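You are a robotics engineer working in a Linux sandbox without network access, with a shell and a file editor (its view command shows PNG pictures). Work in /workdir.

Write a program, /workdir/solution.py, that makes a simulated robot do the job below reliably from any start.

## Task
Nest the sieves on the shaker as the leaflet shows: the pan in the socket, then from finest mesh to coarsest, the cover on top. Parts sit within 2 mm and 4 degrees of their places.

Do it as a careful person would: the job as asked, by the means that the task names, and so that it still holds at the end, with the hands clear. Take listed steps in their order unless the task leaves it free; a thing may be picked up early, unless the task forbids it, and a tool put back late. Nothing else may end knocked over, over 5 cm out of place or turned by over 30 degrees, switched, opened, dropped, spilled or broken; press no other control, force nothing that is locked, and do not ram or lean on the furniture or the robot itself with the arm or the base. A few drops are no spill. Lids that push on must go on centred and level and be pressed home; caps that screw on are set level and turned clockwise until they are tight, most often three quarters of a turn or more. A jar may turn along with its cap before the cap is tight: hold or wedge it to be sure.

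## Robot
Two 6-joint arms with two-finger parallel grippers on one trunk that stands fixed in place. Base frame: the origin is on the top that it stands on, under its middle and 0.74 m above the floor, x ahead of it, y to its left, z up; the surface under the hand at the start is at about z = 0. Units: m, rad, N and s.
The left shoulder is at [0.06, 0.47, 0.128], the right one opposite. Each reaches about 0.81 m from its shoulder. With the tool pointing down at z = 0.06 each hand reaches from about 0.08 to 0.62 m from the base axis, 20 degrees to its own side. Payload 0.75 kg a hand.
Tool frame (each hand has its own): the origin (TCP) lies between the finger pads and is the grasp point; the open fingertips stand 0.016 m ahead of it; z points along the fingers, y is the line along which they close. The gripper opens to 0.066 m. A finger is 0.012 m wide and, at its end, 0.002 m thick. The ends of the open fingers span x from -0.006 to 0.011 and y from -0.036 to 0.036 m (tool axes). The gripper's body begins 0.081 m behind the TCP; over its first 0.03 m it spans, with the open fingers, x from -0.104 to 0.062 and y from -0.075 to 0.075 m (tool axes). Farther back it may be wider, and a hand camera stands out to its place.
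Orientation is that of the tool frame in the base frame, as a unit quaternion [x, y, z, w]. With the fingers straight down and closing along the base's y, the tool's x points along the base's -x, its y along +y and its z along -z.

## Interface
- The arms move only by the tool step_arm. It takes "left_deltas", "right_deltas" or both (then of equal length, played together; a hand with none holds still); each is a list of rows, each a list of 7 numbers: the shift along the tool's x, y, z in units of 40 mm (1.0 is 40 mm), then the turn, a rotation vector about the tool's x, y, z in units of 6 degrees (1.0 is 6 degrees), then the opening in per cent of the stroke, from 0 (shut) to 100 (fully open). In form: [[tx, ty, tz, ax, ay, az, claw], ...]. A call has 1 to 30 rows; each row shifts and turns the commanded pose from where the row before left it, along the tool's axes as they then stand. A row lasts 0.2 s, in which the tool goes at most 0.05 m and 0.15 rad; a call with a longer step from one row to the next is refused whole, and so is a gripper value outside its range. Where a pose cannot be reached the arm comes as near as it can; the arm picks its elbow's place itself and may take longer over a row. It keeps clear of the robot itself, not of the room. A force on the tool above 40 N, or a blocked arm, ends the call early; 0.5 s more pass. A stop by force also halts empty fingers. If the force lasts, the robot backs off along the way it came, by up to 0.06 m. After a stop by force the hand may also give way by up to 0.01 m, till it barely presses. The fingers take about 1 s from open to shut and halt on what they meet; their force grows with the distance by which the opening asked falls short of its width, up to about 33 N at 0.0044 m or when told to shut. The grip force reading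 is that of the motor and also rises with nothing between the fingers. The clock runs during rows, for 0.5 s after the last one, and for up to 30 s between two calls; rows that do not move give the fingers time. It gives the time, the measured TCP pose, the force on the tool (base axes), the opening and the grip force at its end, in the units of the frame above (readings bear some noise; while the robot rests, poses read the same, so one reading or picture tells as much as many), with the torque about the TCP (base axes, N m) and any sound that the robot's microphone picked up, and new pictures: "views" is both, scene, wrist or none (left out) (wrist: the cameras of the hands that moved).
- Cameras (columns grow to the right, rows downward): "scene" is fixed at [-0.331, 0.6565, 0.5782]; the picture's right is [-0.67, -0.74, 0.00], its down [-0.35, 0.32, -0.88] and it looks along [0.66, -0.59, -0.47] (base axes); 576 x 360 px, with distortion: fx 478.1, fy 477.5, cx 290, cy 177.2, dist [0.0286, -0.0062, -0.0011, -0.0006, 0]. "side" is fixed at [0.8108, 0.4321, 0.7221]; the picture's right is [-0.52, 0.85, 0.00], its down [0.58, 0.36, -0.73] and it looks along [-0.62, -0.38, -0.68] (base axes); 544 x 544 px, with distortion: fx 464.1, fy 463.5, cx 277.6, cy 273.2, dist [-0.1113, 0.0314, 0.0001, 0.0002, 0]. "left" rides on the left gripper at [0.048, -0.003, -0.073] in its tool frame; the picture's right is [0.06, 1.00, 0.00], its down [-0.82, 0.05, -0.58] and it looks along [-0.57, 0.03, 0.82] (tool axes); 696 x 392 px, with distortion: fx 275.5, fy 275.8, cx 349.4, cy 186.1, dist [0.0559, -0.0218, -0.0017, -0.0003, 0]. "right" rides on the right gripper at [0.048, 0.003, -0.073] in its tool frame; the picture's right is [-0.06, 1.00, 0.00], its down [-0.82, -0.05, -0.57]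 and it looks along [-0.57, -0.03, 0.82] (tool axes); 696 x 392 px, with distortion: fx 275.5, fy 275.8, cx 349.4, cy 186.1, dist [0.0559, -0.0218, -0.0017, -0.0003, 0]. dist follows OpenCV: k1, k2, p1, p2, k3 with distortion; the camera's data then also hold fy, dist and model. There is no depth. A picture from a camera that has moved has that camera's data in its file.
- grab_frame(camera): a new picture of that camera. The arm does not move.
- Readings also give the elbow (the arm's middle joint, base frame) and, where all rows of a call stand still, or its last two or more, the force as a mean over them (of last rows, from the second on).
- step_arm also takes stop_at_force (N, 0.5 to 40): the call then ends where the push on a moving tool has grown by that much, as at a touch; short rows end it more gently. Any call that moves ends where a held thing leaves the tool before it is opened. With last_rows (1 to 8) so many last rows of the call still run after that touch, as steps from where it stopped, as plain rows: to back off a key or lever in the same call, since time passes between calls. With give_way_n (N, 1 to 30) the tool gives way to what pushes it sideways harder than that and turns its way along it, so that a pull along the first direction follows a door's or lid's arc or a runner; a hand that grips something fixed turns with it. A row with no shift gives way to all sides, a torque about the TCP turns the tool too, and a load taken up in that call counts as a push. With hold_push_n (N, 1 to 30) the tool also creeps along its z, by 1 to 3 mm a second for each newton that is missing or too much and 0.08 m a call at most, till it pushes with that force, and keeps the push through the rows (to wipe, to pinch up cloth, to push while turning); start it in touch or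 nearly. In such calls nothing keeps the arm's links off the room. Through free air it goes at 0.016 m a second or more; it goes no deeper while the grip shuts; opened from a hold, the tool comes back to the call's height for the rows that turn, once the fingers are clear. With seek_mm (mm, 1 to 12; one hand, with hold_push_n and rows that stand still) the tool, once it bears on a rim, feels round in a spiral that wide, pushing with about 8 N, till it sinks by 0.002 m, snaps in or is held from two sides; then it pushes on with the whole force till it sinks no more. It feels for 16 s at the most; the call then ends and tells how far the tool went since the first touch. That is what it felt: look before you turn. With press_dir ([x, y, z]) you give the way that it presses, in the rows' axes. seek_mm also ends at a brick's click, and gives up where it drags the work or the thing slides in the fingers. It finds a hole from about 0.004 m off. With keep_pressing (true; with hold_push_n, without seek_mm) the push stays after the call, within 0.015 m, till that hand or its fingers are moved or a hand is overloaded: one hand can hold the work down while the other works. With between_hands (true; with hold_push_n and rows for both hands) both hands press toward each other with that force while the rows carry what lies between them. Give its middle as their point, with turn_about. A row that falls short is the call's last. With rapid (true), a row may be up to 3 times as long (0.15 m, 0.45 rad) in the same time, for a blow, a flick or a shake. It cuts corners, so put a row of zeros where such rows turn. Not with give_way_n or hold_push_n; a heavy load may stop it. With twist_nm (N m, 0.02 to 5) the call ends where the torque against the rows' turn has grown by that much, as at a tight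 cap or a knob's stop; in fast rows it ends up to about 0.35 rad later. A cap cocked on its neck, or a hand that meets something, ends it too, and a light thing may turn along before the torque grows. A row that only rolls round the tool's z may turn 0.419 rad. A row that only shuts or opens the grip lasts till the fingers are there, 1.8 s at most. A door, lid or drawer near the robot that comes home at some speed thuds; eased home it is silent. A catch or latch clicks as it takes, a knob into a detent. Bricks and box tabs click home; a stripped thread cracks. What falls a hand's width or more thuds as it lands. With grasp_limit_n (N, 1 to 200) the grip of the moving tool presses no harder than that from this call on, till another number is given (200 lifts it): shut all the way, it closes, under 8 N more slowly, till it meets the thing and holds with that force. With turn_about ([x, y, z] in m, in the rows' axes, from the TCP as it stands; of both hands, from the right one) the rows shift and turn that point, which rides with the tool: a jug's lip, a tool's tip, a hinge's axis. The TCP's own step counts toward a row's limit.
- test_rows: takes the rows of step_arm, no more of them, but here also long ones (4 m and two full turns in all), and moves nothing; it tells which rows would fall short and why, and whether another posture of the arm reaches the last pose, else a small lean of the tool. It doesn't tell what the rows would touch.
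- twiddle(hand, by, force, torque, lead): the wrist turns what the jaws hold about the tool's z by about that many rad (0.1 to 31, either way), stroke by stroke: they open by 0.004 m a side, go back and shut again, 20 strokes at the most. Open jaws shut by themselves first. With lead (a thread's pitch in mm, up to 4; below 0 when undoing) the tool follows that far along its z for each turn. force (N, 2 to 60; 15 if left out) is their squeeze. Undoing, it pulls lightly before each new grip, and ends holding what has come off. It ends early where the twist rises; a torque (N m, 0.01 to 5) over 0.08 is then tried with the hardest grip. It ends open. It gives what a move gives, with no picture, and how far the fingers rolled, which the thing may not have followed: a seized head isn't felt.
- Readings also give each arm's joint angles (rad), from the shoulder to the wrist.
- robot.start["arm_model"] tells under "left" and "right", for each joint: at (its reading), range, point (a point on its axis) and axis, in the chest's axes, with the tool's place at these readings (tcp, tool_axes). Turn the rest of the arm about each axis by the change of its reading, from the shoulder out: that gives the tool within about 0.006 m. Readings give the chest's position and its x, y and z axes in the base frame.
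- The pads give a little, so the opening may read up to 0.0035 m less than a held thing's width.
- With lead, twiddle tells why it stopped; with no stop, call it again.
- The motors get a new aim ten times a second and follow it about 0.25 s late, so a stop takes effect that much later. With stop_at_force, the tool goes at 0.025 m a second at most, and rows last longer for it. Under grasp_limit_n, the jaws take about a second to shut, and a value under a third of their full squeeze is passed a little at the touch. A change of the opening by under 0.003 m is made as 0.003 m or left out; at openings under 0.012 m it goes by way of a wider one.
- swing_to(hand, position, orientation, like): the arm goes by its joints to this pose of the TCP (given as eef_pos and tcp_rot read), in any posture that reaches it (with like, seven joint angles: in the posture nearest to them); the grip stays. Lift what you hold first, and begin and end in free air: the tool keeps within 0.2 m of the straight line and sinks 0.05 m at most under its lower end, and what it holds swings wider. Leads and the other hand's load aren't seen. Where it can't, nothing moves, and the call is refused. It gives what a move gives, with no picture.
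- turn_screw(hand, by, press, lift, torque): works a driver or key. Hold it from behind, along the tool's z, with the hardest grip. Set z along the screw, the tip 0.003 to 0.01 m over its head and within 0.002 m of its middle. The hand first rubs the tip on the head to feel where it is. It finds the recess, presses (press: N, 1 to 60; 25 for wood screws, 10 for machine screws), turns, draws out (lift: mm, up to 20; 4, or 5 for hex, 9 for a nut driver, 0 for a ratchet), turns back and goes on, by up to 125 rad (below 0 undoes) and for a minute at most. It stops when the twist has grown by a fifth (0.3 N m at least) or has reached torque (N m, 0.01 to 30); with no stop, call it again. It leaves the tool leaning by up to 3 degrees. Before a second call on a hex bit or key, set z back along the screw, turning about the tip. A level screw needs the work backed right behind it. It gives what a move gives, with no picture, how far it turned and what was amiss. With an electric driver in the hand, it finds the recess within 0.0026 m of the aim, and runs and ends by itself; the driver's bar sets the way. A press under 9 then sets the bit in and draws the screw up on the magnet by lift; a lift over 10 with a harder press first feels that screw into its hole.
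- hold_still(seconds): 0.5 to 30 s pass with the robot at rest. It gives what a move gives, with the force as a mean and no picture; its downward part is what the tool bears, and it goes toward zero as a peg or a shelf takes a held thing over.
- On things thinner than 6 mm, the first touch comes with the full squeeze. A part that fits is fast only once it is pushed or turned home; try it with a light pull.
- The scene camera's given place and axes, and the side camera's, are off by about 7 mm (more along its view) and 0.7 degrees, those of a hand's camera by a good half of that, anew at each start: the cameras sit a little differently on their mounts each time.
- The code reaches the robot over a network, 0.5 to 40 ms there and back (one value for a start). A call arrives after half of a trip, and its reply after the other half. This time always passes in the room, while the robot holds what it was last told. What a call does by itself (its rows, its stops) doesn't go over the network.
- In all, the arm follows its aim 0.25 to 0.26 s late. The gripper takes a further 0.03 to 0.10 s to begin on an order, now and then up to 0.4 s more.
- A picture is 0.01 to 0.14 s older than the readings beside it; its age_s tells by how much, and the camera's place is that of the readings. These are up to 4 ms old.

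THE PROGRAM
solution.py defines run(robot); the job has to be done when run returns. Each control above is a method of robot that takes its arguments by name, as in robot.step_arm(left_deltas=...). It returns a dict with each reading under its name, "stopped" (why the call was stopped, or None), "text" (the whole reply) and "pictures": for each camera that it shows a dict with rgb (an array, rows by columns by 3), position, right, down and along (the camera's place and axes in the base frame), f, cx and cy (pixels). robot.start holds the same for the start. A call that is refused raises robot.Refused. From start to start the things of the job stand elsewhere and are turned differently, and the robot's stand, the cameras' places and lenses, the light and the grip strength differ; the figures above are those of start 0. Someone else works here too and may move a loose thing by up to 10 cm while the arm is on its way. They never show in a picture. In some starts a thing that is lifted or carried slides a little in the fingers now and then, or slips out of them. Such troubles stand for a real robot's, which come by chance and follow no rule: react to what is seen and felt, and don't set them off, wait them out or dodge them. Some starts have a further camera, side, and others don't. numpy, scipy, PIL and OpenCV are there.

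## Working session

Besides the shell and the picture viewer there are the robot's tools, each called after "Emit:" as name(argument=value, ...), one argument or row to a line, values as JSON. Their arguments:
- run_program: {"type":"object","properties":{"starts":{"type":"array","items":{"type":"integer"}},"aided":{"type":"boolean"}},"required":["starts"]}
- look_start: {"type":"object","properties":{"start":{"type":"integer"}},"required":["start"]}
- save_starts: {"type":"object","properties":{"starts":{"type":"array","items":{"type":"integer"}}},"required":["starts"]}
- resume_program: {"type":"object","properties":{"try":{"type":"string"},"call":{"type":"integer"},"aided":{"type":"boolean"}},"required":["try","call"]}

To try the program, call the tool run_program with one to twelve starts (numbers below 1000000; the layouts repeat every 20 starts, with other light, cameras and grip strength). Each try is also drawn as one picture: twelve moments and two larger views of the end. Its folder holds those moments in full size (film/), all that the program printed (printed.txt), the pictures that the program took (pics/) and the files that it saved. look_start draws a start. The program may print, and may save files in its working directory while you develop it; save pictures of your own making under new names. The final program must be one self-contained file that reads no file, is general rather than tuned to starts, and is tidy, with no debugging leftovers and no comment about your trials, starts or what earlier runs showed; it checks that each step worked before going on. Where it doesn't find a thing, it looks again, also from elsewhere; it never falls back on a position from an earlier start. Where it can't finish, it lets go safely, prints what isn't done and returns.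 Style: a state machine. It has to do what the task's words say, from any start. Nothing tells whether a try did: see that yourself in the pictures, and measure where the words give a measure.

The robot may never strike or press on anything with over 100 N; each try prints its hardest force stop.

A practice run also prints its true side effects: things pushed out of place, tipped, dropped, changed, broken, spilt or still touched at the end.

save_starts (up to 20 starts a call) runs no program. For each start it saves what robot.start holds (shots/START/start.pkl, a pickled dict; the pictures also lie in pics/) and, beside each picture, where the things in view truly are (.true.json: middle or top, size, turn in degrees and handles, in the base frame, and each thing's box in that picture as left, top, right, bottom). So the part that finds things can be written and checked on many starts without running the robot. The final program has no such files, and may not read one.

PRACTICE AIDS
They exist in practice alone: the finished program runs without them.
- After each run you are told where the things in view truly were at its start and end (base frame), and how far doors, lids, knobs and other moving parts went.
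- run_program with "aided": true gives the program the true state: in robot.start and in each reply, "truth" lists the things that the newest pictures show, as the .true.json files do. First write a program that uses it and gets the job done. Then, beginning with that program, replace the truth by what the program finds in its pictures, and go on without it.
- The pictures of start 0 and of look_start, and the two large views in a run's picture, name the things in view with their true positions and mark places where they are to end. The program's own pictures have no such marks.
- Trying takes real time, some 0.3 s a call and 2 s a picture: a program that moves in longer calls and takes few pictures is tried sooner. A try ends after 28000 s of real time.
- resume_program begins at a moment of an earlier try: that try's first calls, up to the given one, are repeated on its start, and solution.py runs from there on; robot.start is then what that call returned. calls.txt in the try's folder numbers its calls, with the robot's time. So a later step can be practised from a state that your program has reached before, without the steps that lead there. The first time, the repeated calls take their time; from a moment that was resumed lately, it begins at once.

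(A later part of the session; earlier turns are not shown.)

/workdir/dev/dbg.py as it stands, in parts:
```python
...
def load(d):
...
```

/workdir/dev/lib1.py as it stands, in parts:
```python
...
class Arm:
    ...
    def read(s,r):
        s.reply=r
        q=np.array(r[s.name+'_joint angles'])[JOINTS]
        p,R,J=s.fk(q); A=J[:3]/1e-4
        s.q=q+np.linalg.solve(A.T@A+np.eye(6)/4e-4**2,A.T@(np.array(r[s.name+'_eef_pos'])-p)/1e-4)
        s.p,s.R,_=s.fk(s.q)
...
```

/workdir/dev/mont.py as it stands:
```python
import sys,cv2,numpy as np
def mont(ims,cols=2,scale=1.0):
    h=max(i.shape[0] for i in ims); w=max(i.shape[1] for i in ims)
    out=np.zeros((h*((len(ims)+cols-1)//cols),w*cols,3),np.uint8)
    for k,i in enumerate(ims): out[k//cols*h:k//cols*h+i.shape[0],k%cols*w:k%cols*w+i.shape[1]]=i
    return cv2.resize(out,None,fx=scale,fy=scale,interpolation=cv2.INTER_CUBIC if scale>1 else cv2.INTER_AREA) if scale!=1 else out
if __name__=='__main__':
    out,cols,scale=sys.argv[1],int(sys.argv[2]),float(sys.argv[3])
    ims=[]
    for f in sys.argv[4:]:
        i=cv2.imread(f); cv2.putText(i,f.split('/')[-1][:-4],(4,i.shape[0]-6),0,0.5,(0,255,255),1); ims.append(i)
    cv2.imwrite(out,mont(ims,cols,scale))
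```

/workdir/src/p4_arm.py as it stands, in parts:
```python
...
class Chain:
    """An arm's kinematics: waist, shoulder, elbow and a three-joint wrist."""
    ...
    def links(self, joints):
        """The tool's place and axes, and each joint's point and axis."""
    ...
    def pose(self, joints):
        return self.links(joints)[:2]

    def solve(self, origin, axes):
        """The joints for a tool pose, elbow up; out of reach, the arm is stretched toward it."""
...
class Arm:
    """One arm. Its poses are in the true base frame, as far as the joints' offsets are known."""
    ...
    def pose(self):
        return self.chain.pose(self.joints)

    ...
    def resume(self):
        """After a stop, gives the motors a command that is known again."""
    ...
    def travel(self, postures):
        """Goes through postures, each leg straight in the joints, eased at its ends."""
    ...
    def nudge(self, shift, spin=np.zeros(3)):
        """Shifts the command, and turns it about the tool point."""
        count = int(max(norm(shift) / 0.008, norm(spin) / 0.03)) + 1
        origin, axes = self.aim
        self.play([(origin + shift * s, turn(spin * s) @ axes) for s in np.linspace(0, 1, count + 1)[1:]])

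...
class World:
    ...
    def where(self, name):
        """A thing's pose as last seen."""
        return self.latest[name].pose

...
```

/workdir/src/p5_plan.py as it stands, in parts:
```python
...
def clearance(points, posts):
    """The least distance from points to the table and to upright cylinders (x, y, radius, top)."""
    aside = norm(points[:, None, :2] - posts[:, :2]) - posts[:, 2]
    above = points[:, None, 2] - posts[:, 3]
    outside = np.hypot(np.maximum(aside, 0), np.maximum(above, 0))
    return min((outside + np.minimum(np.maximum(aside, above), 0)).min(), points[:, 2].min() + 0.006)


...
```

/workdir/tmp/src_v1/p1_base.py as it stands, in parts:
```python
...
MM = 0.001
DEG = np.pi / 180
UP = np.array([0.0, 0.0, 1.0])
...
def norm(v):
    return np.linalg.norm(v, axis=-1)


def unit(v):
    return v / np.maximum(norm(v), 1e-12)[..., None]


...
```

```bash
cd /workdir; cat > dev/sc.py <<'E'
exec(open('/workdir/dev/dbg.py').read())
L=pickle.load(open('runs/009_start13/log.pkl','rb')); ch=Chain(L['start'],'right')
D=pickle.load(open('runs/010_start13/probe.pkl','rb'))
D=[(q,'body' in t) for q,t in D if 'body' in t or 'every' in t]
y=np.array([b for q,b in D])
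def acc(f):
    o=np.argsort(f); e=np.cumsum(~y[o])+ (y.sum()-np.cumsum(y[o])); k=e.argmin(); return e[k],f[o][k],f[y].max(),f[~y].min()
F={}
for q,b in D:
    o,R,pts,_=ch.links(q); P=o+HAND@R.T
    F.setdefault('wrist r',[]).append(norm((pts[4]-ch.shoulder)[:2]))
    F.setdefault('elbow',[]).append(-q[2])
    F.setdefault('hand r',[]).append(norm((P-ch.shoulder)[:,:2]).min())
    for zt in(0.04,0.08,0.12,0.16,0.2):
      for rr in (0.04,0.06,0.08):
        F.setdefault('hand cyl %.2f %.2f'%(zt,rr),[]).append(clearance(P+UP,np.array([[*ch.shoulder[:2],rr,zt+1]])))
    for k in range(len(HAND)): F.setdefault('pt %s'%(HAND[k]/MM),[]).append(norm((P[k]-ch.shoulder)[:2]))
R_=sorted((acc(np.array(v)),k) for k,v in F.items())
print(len(y),y.sum())
for r in R_[:12]: print(r)
for k in('wrist r','elbow','hand r'): print(k,acc(np.array(F[k])))
E
python3 dev/sc.py
```

```text
469 158
((np.int64(23), np.float64(0.06841701326090036), np.float64(0.08498756333032169), np.float64(0.04636875555870305)), 'hand cyl 0.04 0.04')
((np.int64(24), np.float64(0.03739589081587735), np.float64(0.05168872544380816), np.float64(0.00796099080583311)), 'hand cyl 0.08 0.06')
((np.int64(24), np.float64(0.05345146295535193), np.float64(0.07739589081587739), np.float64(0.037836779194712525)), 'hand cyl 0.04 0.06')
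((np.int64(25), np.float64(-0.006414533346101647), np.float64(0.029624936374202375), np.float64(-0.0218225268784491)), 'hand cyl 0.12 0.08')
((np.int64(25), np.float64(0.022906122199327552), np.float64(0.03739589081587735), np.float64(-0.0030102110682033167)), 'hand cyl 0.08 0.08')
((np.int64(26), np.float64(0.009938251011989294), np.float64(0.04653134443252968), np.float64(-0.010775337992076438)), 'hand cyl 0.12 0.06')
((np.int64(26), np.float64(0.043802460349045835), np.float64(0.07158540349613822), np.float64(0.020384183040905394)), 'hand cyl 0.08 0.04')
((np.int64(27), np.float64(0.039223095857859436), np.float64(0.07325336268217342), np.float64(0.027395663396673486)), 'hand cyl 0.04 0.08')
((np.int64(29), np.float64(0.02993825101198929), np.float64(0.06219163121351321), np.float64(0.00922466200792356)), 'hand cyl 0.12 0.04')
((np.int64(30), np.float64(-0.01006174898801071), np.float64(0.02219163121351321), np.float64(-0.03077533799207644)), 'hand cyl 0.16 0.08')
((np.int64(36), np.float64(0.002285505772812939), np.float64(0.042191631213513214), np.float64(-0.024557087278791738)), 'hand cyl 0.16 0.06')
((np.int64(37), np.float64(0.020789303089866512), np.float64(0.06219163121351321), np.float64(-0.0076604462993582895)), 'hand cyl 0.16 0.04')
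wrist r (np.int64(124), np.float64(0.09736573938215141), np.float64(0.23408532064753076), np.float64(0.05116822499008116))
elbow (np.int64(63), np.float64(-2.7880747510725485), np.float64(-2.5037892517648688), np.float64(-3.0273316550655065))
hand r (np.int64(65), np.float64(0.04694586103706813), np.float64(0.10219163121351321), np.float64(0.012079386330504375))
```

```bash
cd /workdir; cat >> dev/sc.py <<'E'
print('----')
from scipy.optimize import differential_evolution
PP=np.array([ch.pose(q)[0]+HAND@ch.pose(q)[1].T-ch.shoulder*[1,1,0] for q,b in D]); r=norm(PP[...,:2]); z=PP[...,2]
def model(p):
    d=[]
    for rr,zt in (p[:2],p[2:4]):
        a,b=r-rr,z-zt; d.append((np.hypot(np.maximum(a,0),np.maximum(b,0))+np.minimum(np.maximum(a,b),0)).min(1))
    return np.minimum(*d)
def loss(p): 
    m=(model(p)-0.018)/0.004; return (np.logaddexp(0,np.where(y,m,-m))*np.where(y,4,1)).sum()
o=differential_evolution(loss,[(0,0.15),(0,0.12),(0,0.1),(0.05,0.25)],seed=0); m=model(o.x); print(o.x,acc(m),np.sort(m[y])[-12:],np.sort(m[~y])[:40])
for i in np.argsort(-np.where(y,m,-1))[:8]: k=np.hypot(r[i],z[i]-0.05).argmin(); print(D[i][0].round(2),m[i].round(3),HAND[k]/MM,PP[i,k]/MM)
E
python3 dev/sc.py | sed -n '/----/,$p'
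```

```text
----
[0.09 0.08 0.06 0.1 ] (np.int64(16), np.float64(0.010933969559717706), np.float64(0.022886967241311857), np.float64(-0.004558378164677385)) [0.01 0.01 0.01 0.01 0.01 0.01 0.02 0.02 0.02 0.02 0.02 0.02] [-0.    0.    0.01  0.01  0.01  0.01  0.01  0.01  0.01  0.01  0.01  0.01  0.01  0.01  0.02  0.02  0.02  0.02  0.02  0.02  0.02  0.02  0.02  0.02  0.02  0.02  0.02  0.02  0.02  0.02  0.02  0.02  0.02
  0.03  0.03  0.03  0.03  0.03  0.03  0.03]
[ 0.83 -0.05  2.55 -0.61  1.32 -0.12] 0.023 [ 28.  65. -55.] [93.41 49.23 94.05]
[ 0.41 -0.53  2.57  0.01  1.29 -0.3 ] 0.02 [10. 36. 16.] [84.8  73.11 72.69]
[ 1.66 -0.58  2.62 -0.48  1.67 -0.68] 0.017 [-3. 36. 16.] [ 69.79  30.64 113.25]
[ 1.12 -0.35  2.84 -1.09  0.54 -0.9 ] 0.017 [ -25.   75. -111.] [78.06 62.6  90.16]
[ 1.15 -0.32  2.68  0.75  1.39 -0.29] 0.016 [ 45. -75. -81.] [  9.76  72.26 115.61]
[ 0.94 -0.34  2.59  0.56  1.61 -0.52] 0.015 [ 16. -43. -12.] [-6.24 95.64 99.53]
[-0.2  -0.84  2.79 -0.68  1.39 -2.13] 0.015 [-104.  -25.  -81.] [ 23.72  -3.77 117.4 ]
[ 1.63 -0.5   2.59  0.27  1.23  0.8 ] 0.013 [ 10. -36.  16.] [-45.24  97.35  66.96]
```

```bash
cd /workdir; cat > tmp/probe_tail.py <<'E'

def run(robot):
    np.set_printoptions(precision=0,suppress=True)
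    f=open('probe.txt','w')
    arm=Arm(robot,'right'); ch=arm.chain
    sa=robot.step_arm
    class R:
        Refused=robot.Refused; swing_to=robot.swing_to
        def step_arm(s,**k):
            r=sa(**k); print([ (a,r[a]) for a in r if a not in robot.start],r['stopped'],file=f); return r
    arm.robot=R()
    q=np.array([0.5,-0.8,2.5,0,1.3,0]); o,A=ch.pose(q); print(o*1000,file=f)
    arm.travel([q])
    for i in range(5):
        arm.nudge(unit((ch.shoulder-o)*[1,1,0])*0.015-0.008*UP); print(i,(ch.solve(*arm.aim)-arm.read)*1000,(arm.aim[0]-arm.pose[0])*1000,file=f)
    arm.nudge(0.06*UP); print((ch.solve(*arm.aim)-arm.read)*1000,file=f)
    arm.aim=ch.pose(arm.read); arm.resume(); print('resumed',(ch.solve(*arm.aim)-arm.read)*1000,file=f)
    arm.travel([np.array([0.5,0,1.5,0,1.6,0])]); print((ch.solve(*arm.aim)-arm.read)*1000,file=f)
    o,A=arm.aim
    for i in range(5):
        arm.nudge(unit((o-ch.shoulder)*[1,1,0])*0.07); print(i,(ch.solve(*arm.aim)-arm.read)*1000,(arm.aim[0]-arm.pose[0])*1000,file=f)
E
cat src/p1_base.py src/p2_vision.py src/p4_arm.py tmp/probe_tail.py > solution.py
```

```text
(no output)
```

Emit:
run_program(
  starts=[13],
  aided=true,
)

```text
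start 13: the program crashed; ended at 13 s after 7 calls; force stops 0; side effects: none; picture: runs/011_start13/film.png
truly, at the start (base frame, m): sieve shaker middle [0.279, -0.044, 0.042], turned 89.0 degrees; receiver pan middle [0.182, -0.335, 0.023], turned -56.0 degrees; purple test sieve middle [0.391, 0.153, 0.021], turned -17.0 degrees; blue test sieve middle [0.386, -0.248, 0.024], turned -130.0 degrees; green test sieve middle [0.232, 0.309, 0.026], turned -87.0 degrees; yellow test sieve middle [0.29, -0.211, 0.026], turned -14.0 degrees; orange test sieve middle [0.351, 0.323, 0.026], turned 162.0 degrees; red test sieve middle [0.27, 0.221, 0.026], turned -169.0 degrees; black test sieve middle [0.365, -0.352, 0.022], turned -105.0 degrees; sieve cover middle [0.3, 0.136, 0.024], turned 0.0 degrees; wide sieve board middle [0.279, 0.223, 0.005], turned -87.0 degrees; sieve nest leaflet middle [0.561, 0.246, 0.133], turned -89.0 degrees; short sieve board middle [0.288, -0.256, 0.005], turned -95.0 degrees
truly, at the end (base frame, m): sieve shaker middle [0.279, -0.044, 0.042], turned 89.0 degrees; receiver pan middle [0.182, -0.335, 0.023], turned -56.0 degrees; purple test sieve middle [0.391, 0.153, 0.021], turned -17.0 degrees; blue test sieve middle [0.386, -0.248, 0.024], turned -130.0 degrees; green test sieve middle [0.232, 0.309, 0.026], turned -87.0 degrees; yellow test sieve middle [0.29, -0.211, 0.026], turned -14.0 degrees; orange test sieve middle [0.351, 0.323, 0.026], turned 162.0 degrees; red test sieve middle [0.27, 0.221, 0.026], turned -169.0 degrees; black test sieve middle [0.365, -0.352, 0.022], turned -105.0 degrees; sieve cover middle [0.3, 0.136, 0.024], turned 0.0 degrees; wide sieve board middle [0.279, 0.223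, 0.005], turned -87.0 degrees; sieve nest leaflet middle [0.561, 0.246, 0.133], turned -89.0 degrees; short sieve board middle [0.288, -0.256, 0.005], turned -95.0 degrees; grey wash basket middle [0.03, -0.795, 0.038], turned 0.0 degrees; orange work t-shirt middle [0.033, -0.801, 0.05], its own corners (two of the hem, then the upper outer ends) [[0.132, -0.844, 0.006], [0.1, -0.826, 0.005], [0.13, -0.761, 0.034], [0.13, -0.776, 0.008]], the middle of its top edge [-0.025, -0.78, 0.082], 13% lying open; folded orange t-shirt middle [0.365, -0.774, 0.029], turned -89.0 degrees
Traceback (most recent call last):
  File "solution.py", line 635, in run
    arm.aim=ch.pose(arm.read); arm.resume(); print('resumed',(ch.solve(*arm.aim)-arm.read)*1000,file=f)
                               ~~~~~~~~~~^^
  File "solution.py", line 484, in resume
    self.note(self.robot.swing_to(hand=self.name, position=origin.tolist(), like=self.angles,
              ~~~~~~~~~~~~~~~~~~~^^^^^^^^^^^^^^^^^^^^^^^^^^^^^^^^^^^^^^^^^^^^^^^^^^^^^^^^^^^^
TypeError: Robot.__getattr__.<locals>.call() takes 0 positional arguments but 1 was given
```

```bash
cd /workdir; cut -c1-500 runs/011_start13/probe.txt
```

```text
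[ 193. -397.  143.]
[("right joints allow a turn about the tool's z of", [2.967, -2.967])] None
[("right joints allow a turn about the tool's z of", [2.967, -2.967])] None
0 [ 1.  2.  6. -8.  5. -2.] [-1. -2. -2.]
[("right joints allow a turn about the tool's z of", [2.967, -2.967])] None
1 [ 9.  1.  4. -9.  7.  5.] [-2. -2. -2.]
[("right joints allow a turn about the tool's z of", [2.967, -2.967])] None
2 [-1.  1.  4. -7.  9. -2.] [-2. -3. -2.]
[("right joints allow a turn about the tool's z of", [0.698, -0.524])] None
3 [16.  1.  2. -9. 13. 15.] [-3. -2. -1.]
[("right joints allow a turn about the tool's z of", [0.0, 0.0])] None
4 [21. -8.  6. -9. 20. 17.] [-4. -3. -2.]
[("right joints allow a turn about the tool's z of", [2.967, -2.967])] None
[ 14.  14. -12.  -8.  19.  11.]
```

```bash
cd /workdir; sed -i 's/swing_to=robot.swing_to/swing_to=staticmethod(robot.swing_to)/; s/for i in range(5):\n        arm.nudge(unit((ch/X/' tmp/probe_tail.py; python3 - <<'E'
p='/workdir/tmp/probe_tail.py'; s=open(p).read()
s=s.replace("for i in range(5):\n        arm.nudge(unit((ch.shoulder-o)*[1,1,0])*0.015-0.008*UP)","for i in range(4):\n        arm.nudge((unit((ch.shoulder-o)*[1,1,0])*0.004-0.008*UP)+(i==0)*(unit((ch.shoulder-o)*[1,1,0])*0.07-0.035*UP))")
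s=s.replace("if a not in robot.start]","if a not in robot.start and 'allow' not in a]")
open(p,'w').write(s)
E
cat src/p1_base.py src/p2_vision.py src/p4_arm.py tmp/probe_tail.py > solution.py
```

```text
(no output)
```

Emit:
run_program(
  starts=[13],
  aided=true,
)

```text
start 13: the program ran to its end; ended at 24 s after 13 calls; force stops 0; side effects: none; picture: runs/012_start13/film.png
truly, at the start (base frame, m): sieve shaker middle [0.279, -0.044, 0.042], turned 89.0 degrees; receiver pan middle [0.182, -0.335, 0.023], turned -56.0 degrees; purple test sieve middle [0.391, 0.153, 0.021], turned -17.0 degrees; blue test sieve middle [0.386, -0.248, 0.024], turned -130.0 degrees; green test sieve middle [0.232, 0.309, 0.026], turned -87.0 degrees; yellow test sieve middle [0.29, -0.211, 0.026], turned -14.0 degrees; orange test sieve middle [0.351, 0.323, 0.026], turned 162.0 degrees; red test sieve middle [0.27, 0.221, 0.026], turned -169.0 degrees; black test sieve middle [0.365, -0.352, 0.022], turned -105.0 degrees; sieve cover middle [0.3, 0.136, 0.024], turned 0.0 degrees; wide sieve board middle [0.279, 0.223, 0.005], turned -87.0 degrees; sieve nest leaflet middle [0.561, 0.246, 0.133], turned -89.0 degrees; short sieve board middle [0.288, -0.256, 0.005], turned -95.0 degrees
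truly, at the end (base frame, m): sieve shaker middle [0.279, -0.044, 0.042], turned 89.0 degrees; receiver pan middle [0.182, -0.335, 0.023], turned -56.0 degrees; purple test sieve middle [0.391, 0.153, 0.021], turned -17.0 degrees; blue test sieve middle [0.386, -0.248, 0.024], turned -130.0 degrees; green test sieve middle [0.232, 0.309, 0.026], turned -87.0 degrees; yellow test sieve middle [0.29, -0.211, 0.026], turned -14.0 degrees; orange test sieve middle [0.351, 0.323, 0.026], turned 162.0 degrees; red test sieve middle [0.27, 0.221, 0.026], turned -169.0 degrees; black test sieve middle [0.365, -0.352, 0.022], turned -105.0 degrees; sieve cover middle [0.3, 0.136, 0.024], turned 0.0 degrees; wide sieve board middle [0.279, 0.223, 0.005], turned -87.0 degrees; sieve nest leaflet middle [0.561, 0.246, 0.133], turned -89.0 degrees; short sieve board middle [0.288, -0.256, 0.005], turned -95.0 degrees
```

```bash
cd /workdir; cut -c1-500 runs/012_start13/probe.txt
```

```text
(no output)
```

```bash
cd /workdir; ls -la runs/012_start13; cat runs/012_start13/calls.txt; cut -c1-500 runs/012_start13/probe.txt runs/012_start13/printed.txt
```

```text
total 1264
drwxr-xr-x  4 agent agent    4096 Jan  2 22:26 .
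drwxr-xr-x 23 agent agent    4096 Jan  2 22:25 ..
-rw-r--r--  1 agent agent     234 Jan  1  1970 calls.txt
drwxr-xr-x  2 agent agent    4096 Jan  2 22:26 film
-rw-r--r--  1 agent agent 1238748 Jan  1  1970 film.png
drwxr-xr-x  2 agent agent    4096 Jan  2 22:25 pics
-rw-r--r--  1 agent agent       0 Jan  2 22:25 printed.txt
-rw-r--r--  1 agent agent       0 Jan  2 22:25 probe.txt
-rw-r--r--  1 agent agent   31148 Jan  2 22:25 solution.py
1 5.2 s step_arm
2 7.9 s step_arm
3 8.6 s step_arm
4 9.4 s step_arm
5 10.1 s step_arm
6 12.4 s step_arm
7 13.2 s swing_to
8 17.1 s step_arm
9 19.4 s step_arm
10 21.8 s step_arm
11 22.9 s step_arm
12 23.6 s step_arm
13 24.4 s step_arm
```

```bash
cd /workdir; sed -i "s/f=open('probe.txt','w')/f=open('probe.txt','w',buffering=1)/" tmp/probe_tail.py; cat src/p1_base.py src/p2_vision.py src/p4_arm.py tmp/probe_tail.py > solution.py
```

```text
(no output)
```

Emit:
run_program(
  starts=[13],
  aided=true,
)

```text
start 13: the program ran to its end; ended at 24 s after 13 calls; force stops 0; side effects: none; picture: runs/013_start13/film.png
truly, at the start (base frame, m): sieve shaker middle [0.279, -0.044, 0.042], turned 89.0 degrees; receiver pan middle [0.182, -0.335, 0.023], turned -56.0 degrees; purple test sieve middle [0.391, 0.153, 0.021], turned -17.0 degrees; blue test sieve middle [0.386, -0.248, 0.024], turned -130.0 degrees; green test sieve middle [0.232, 0.309, 0.026], turned -87.0 degrees; yellow test sieve middle [0.29, -0.211, 0.026], turned -14.0 degrees; orange test sieve middle [0.351, 0.323, 0.026], turned 162.0 degrees; red test sieve middle [0.27, 0.221, 0.026], turned -169.0 degrees; black test sieve middle [0.365, -0.352, 0.022], turned -105.0 degrees; sieve cover middle [0.3, 0.136, 0.024], turned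 0.0 degrees; wide sieve board middle [0.279, 0.223, 0.005], turned -87.0 degrees; sieve nest leaflet middle [0.561, 0.246, 0.133], turned -89.0 degrees; short sieve board middle [0.288, -0.256, 0.005], turned -95.0 degrees
truly, at the end (base frame, m): sieve shaker middle [0.279, -0.044, 0.042], turned 89.0 degrees; receiver pan middle [0.182, -0.335, 0.023], turned -56.0 degrees; purple test sieve middle [0.391, 0.153, 0.021], turned -17.0 degrees; blue test sieve middle [0.386, -0.248, 0.024], turned -130.0 degrees; green test sieve middle [0.232, 0.309, 0.026], turned -87.0 degrees; yellow test sieve middle [0.29, -0.211, 0.026], turned -14.0 degrees; orange test sieve middle [0.351, 0.323, 0.026], turned 162.0 degrees; red test sieve middle [0.27, 0.221, 0.026], turned -169.0 degrees; black test sieve middle [0.365, -0.352, 0.022], turned -105.0 degrees; sieve cover middle [0.3, 0.136, 0.024], turned 0.0 degrees; wide sieve board middle [0.279, 0.223, 0.005], turned -87.0 degrees; sieve nest leaflet middle [0.561, 0.246, 0.133], turned -89.0 degrees; short sieve board middle [0.288, -0.256, 0.005], turned -95.0 degrees
```

```bash
cd /workdir; cut -c1-500 runs/013_start13/probe.txt
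```

```text
[ 193. -397.  143.]
[] None
[('right hand out of reach, approached as far as the arm can', "row 11 (row 11: the arm would meet the robot's body; short by 0.006 m and 0.0 rad)")] None
0 [ 10. -27.  20.  -8.  27.  10.] [-7. -5. -5.]
[('right hand out of reach, approached as far as the arm can', "row 1 (row 1: the arm would meet the robot's body; short by 0.005 m and 0.0 rad)")] None
1 [ 12. -50.  49.  -8.  19.  13.] [-11.  -6. -13.]
[('right hand out of reach, approached as far as the arm can', "row 1 (row 1: the arm would meet the robot's body; short by 0.004 m and 0.0 rad)")] None
2 [ 12. -73.  79.  -8.  12.  13.] [-14.  -8. -21.]
[('right hand out of reach, approached as far as the arm can', "row 1 (row 1: the arm would meet the robot's body; short by 0.004 m and 0.0 rad)")] None
3 [ 12. -98. 109.  -8.   7.  13.] [-18. -10. -29.]
[] None
[ 24. -78.  92. -12.   7.  23.]
resumed [-2. -0. -0. -0. -1. -1.]
[] None
[  6.   1. -15.  -2.   3.   7.]
[] None
0 [  2.  -1. -11.  -2.   2.   4.] [1. 1. 4.]
[] None
1 [  2.   1. -23.  -3.   9.   3.] [0. 1. 6.]
[('right hand out of reach, approached as far as the arm can', 'row 3 (row 3: the arm is stretched; short by 0.01 m and 0.0 rad)')] None
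2 [   2.   96. -138.   -3.   21.    5.] [48. 27. 10.]
[('right hand out of reach, approached as far as the arm can', 'row 1 (row 1: the arm is stretched; short by 0.007 m and 0.0 rad)')] None
3 [  2.  90. -22.  -1. -82.   5.] [108.  60.   7.]
[('right hand out of reach, approached as far as the arm can', 'row 1 (row 1: the arm is stretched; short by 0.007 m and 0.0 rad)')] None
4 [   2.  129.  -19.   -1. -123.    6.] [169.  93.   7.]
```

```bash
cd /workdir; grep -E "^>|grasp cost|fit#" runs/009_start16/printed.txt | cut -c1-150 | sed -n 1,34p
```

```text
> survey pan None try 0
> view_socket pan right try 0
   fit#0 pic5 SOCKET m0.73 s1.00 d [ 0.2  0.2 -1.8] tilt [-0.1 -0.5] tool [-12.7  -3.7  90.2]
   fit#1 pic6 SOCKET m0.68 s1.00 d [ 6.3 13.6  0.6] tilt [0.1 0.6] tool [-27.6   4.1  85.8]
> choose pan right try 0
   grasp cost 0.7 lean 15 swerve 30 offsets [-1.  -0.2  0.3  1.8  1.9  0.6]
> reach pan right try 1
   fit#2 pic8 PAN m0.82 s0.94 d [ 0.4 -0.2 -0.5] tilt [-0.4 -0.2] tool [10.4  0.9 54.8]
   fit#3 pic9 PAN m0.78 s0.95 d [-0.4 -0.3  0.3] tilt [-0.4 -0.2] tool [ 8.5  0.7 23.2]
> grip pan right try 1
   fit#4 pic10 PAN m0.62 s0.82 d [-0.2 -0.1 -0.2] tilt [0.3 0.9] tool [ 1.6 -0.4  2.4]
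> carry pan right try 1
> recover pan right try 1
> inspect pan right try 2
   fit#5 pic11 PAN m0.37 s1.00 d [-0.4 -3.2 -2.3] tilt [1.2 0.1] tool [-10.5   2.   82.6]
   fit#6 pic11 PAN m0.39 s1.00 d [-3.8 -5.   3.8] tilt [-10.3  -4.7] tool [-5.3  4.6 71.2]
   fit#7 pic11 SOCKET m0.74 s1.00 d [ 0.5 -0.4 -0.1] tilt [0.1 0.4] tool [-16.4   2.1  98.5]
> choose pan right try 3
   grasp cost 0.7 lean 15 swerve 41 offsets [-1.  -0.2  0.3  1.8  1.9  0.6]
> search pan right try 3
> choose pan right try 4
   grasp cost 0.6 lean 15 swerve 73 offsets [-0.9 -0.2  0.3  1.9  2.   0.5]
> reach pan right try 5
   fit#8 pic14 PAN m0.81 s0.96 d [ 0.5 -0.3 -0.5] tilt [-0.5 -0.2] tool [ 7.7 -1.9 52.4]
   fit#9 pic15 PAN m0.78 s0.96 d [-0.2 -0.1  0.3] tilt [-0.3 -0.1] tool [ 7.5  0.2 22.9]
> grip pan right try 5
   fit#10 pic16 PAN m0.64 s0.83 d [1.1 0.7 0. ] tilt [0.6 0.9] tool [ 2.2 -0.5  2. ]
> carry pan right try 5
   fit#11 pic17 PAN m0.64 s0.83 d [-0.   0.1 -0.1] tilt [0.7 1. ] tool [ 2.1 -0.4  2.2]
   fit#12 pic17 SOCKET m0.68 s0.38 d [-0.7 -0.3  0.2] tilt [-0.5  0.2] tool [11.3 69.7 57. ]
> set_down pan right try 6
   fit#13 pic18 PAN m0.82 s0.96 d [ 0.4 -0.4 -0.3] tilt [-0.5 -0.3] tool [ 8.9 -4.  58.5]
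> inspect pan right try 6
   fit#14 pic19 PAN m0.36 s1.00 d [-1.  -2.5 -2.5] tilt [ 1.3 -0.4] tool [-10.6   1.1  83.1]
```

```bash
cd /workdir; python3 dev/fits.py 2 0 runs/009_start16 12 11
```

```text
(no output)
```

View /workdir/tmp/a.png

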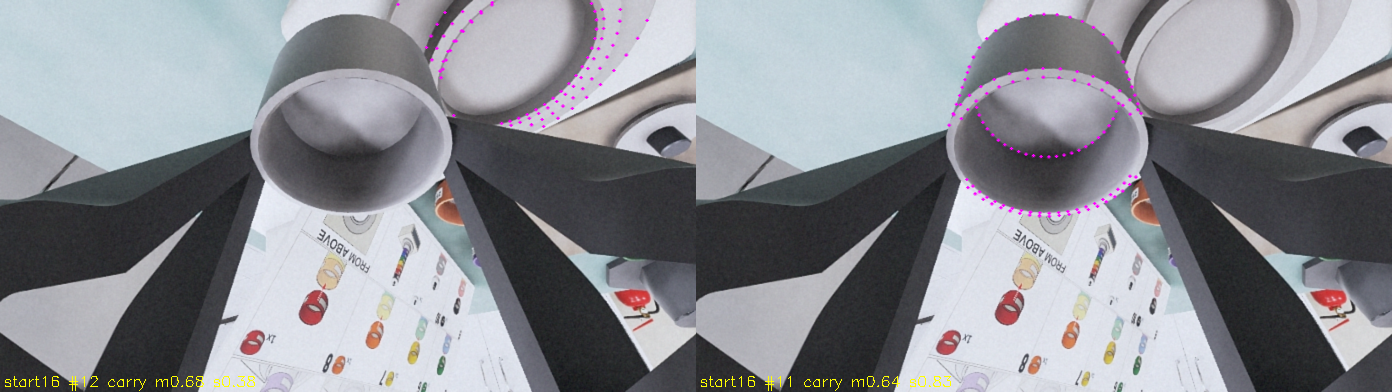

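```bash
cd /workdir; python3 - <<'E'
exec(open('/workdir/dev/dbg.py').read())
for r in sorted(glob.glob('runs/009*')):
    L=pickle.load(open(r+'/log.pkl','rb')); out=[]
    for f in L['fits']:
        if f['state']=='carry' and f['guess'][1]==0.004:
            o,A,_=f['mask']; out.append('%s %.0f° %.2f/%.2f'%(f['name'][:3],np.arccos(-A[2,2])/DEG,f['shown'],f['match']))
    print(r[9:],' | '.join(out))
E
```

```text
start1 pan 26° 0.61/0.47 | pan 20° 0.58/0.53 | pur 22° 0.76/0.68 | blu 21° 0.92/0.73
start13 
start16 pan 14° 0.38/0.68 | pan 14° 0.37/0.70 | pan 14° 0.35/0.67
start18 pan 21° 0.61/0.61 | pur 22° 0.73/0.68 | blu 27° 0.71/0.70 | gre 19° 0.89/0.70 | yel 21° 0.84/0.76 | ora 27° 0.72/0.71 | red 20° 0.88/0.70 | bla 21° 0.89/0.72 | cov 26° 0.72/0.75
start3 pan 16° 0.58/0.76 | pan 14° 0.56/0.74 | pur 26° 0.76/0.76 | blu 25° 0.70/0.78 | gre 31° 0.68/0.77 | gre 30° 0.61/0.79 | yel 20° 0.84/0.76 | ora 27° 0.61/0.77 | red 23° 0.69/0.75 | bla 20° 0.77/0.73 | cov 26° 0.58/0.81
start6 pan 17° 0.50/0.75 | pan 15° 0.40/0.72 | pan 14° 0.46/0.75 | pur 26° 0.76/0.74 | blu 22° 0.70/0.76 | gre 15° 0.80/0.77 | yel 20° 0.71/0.78 | ora 26° 0.78/0.77 | red 21° 0.83/0.77 | bla 20° 0.63/0.77 | cov 25° 0.58/0.78
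```

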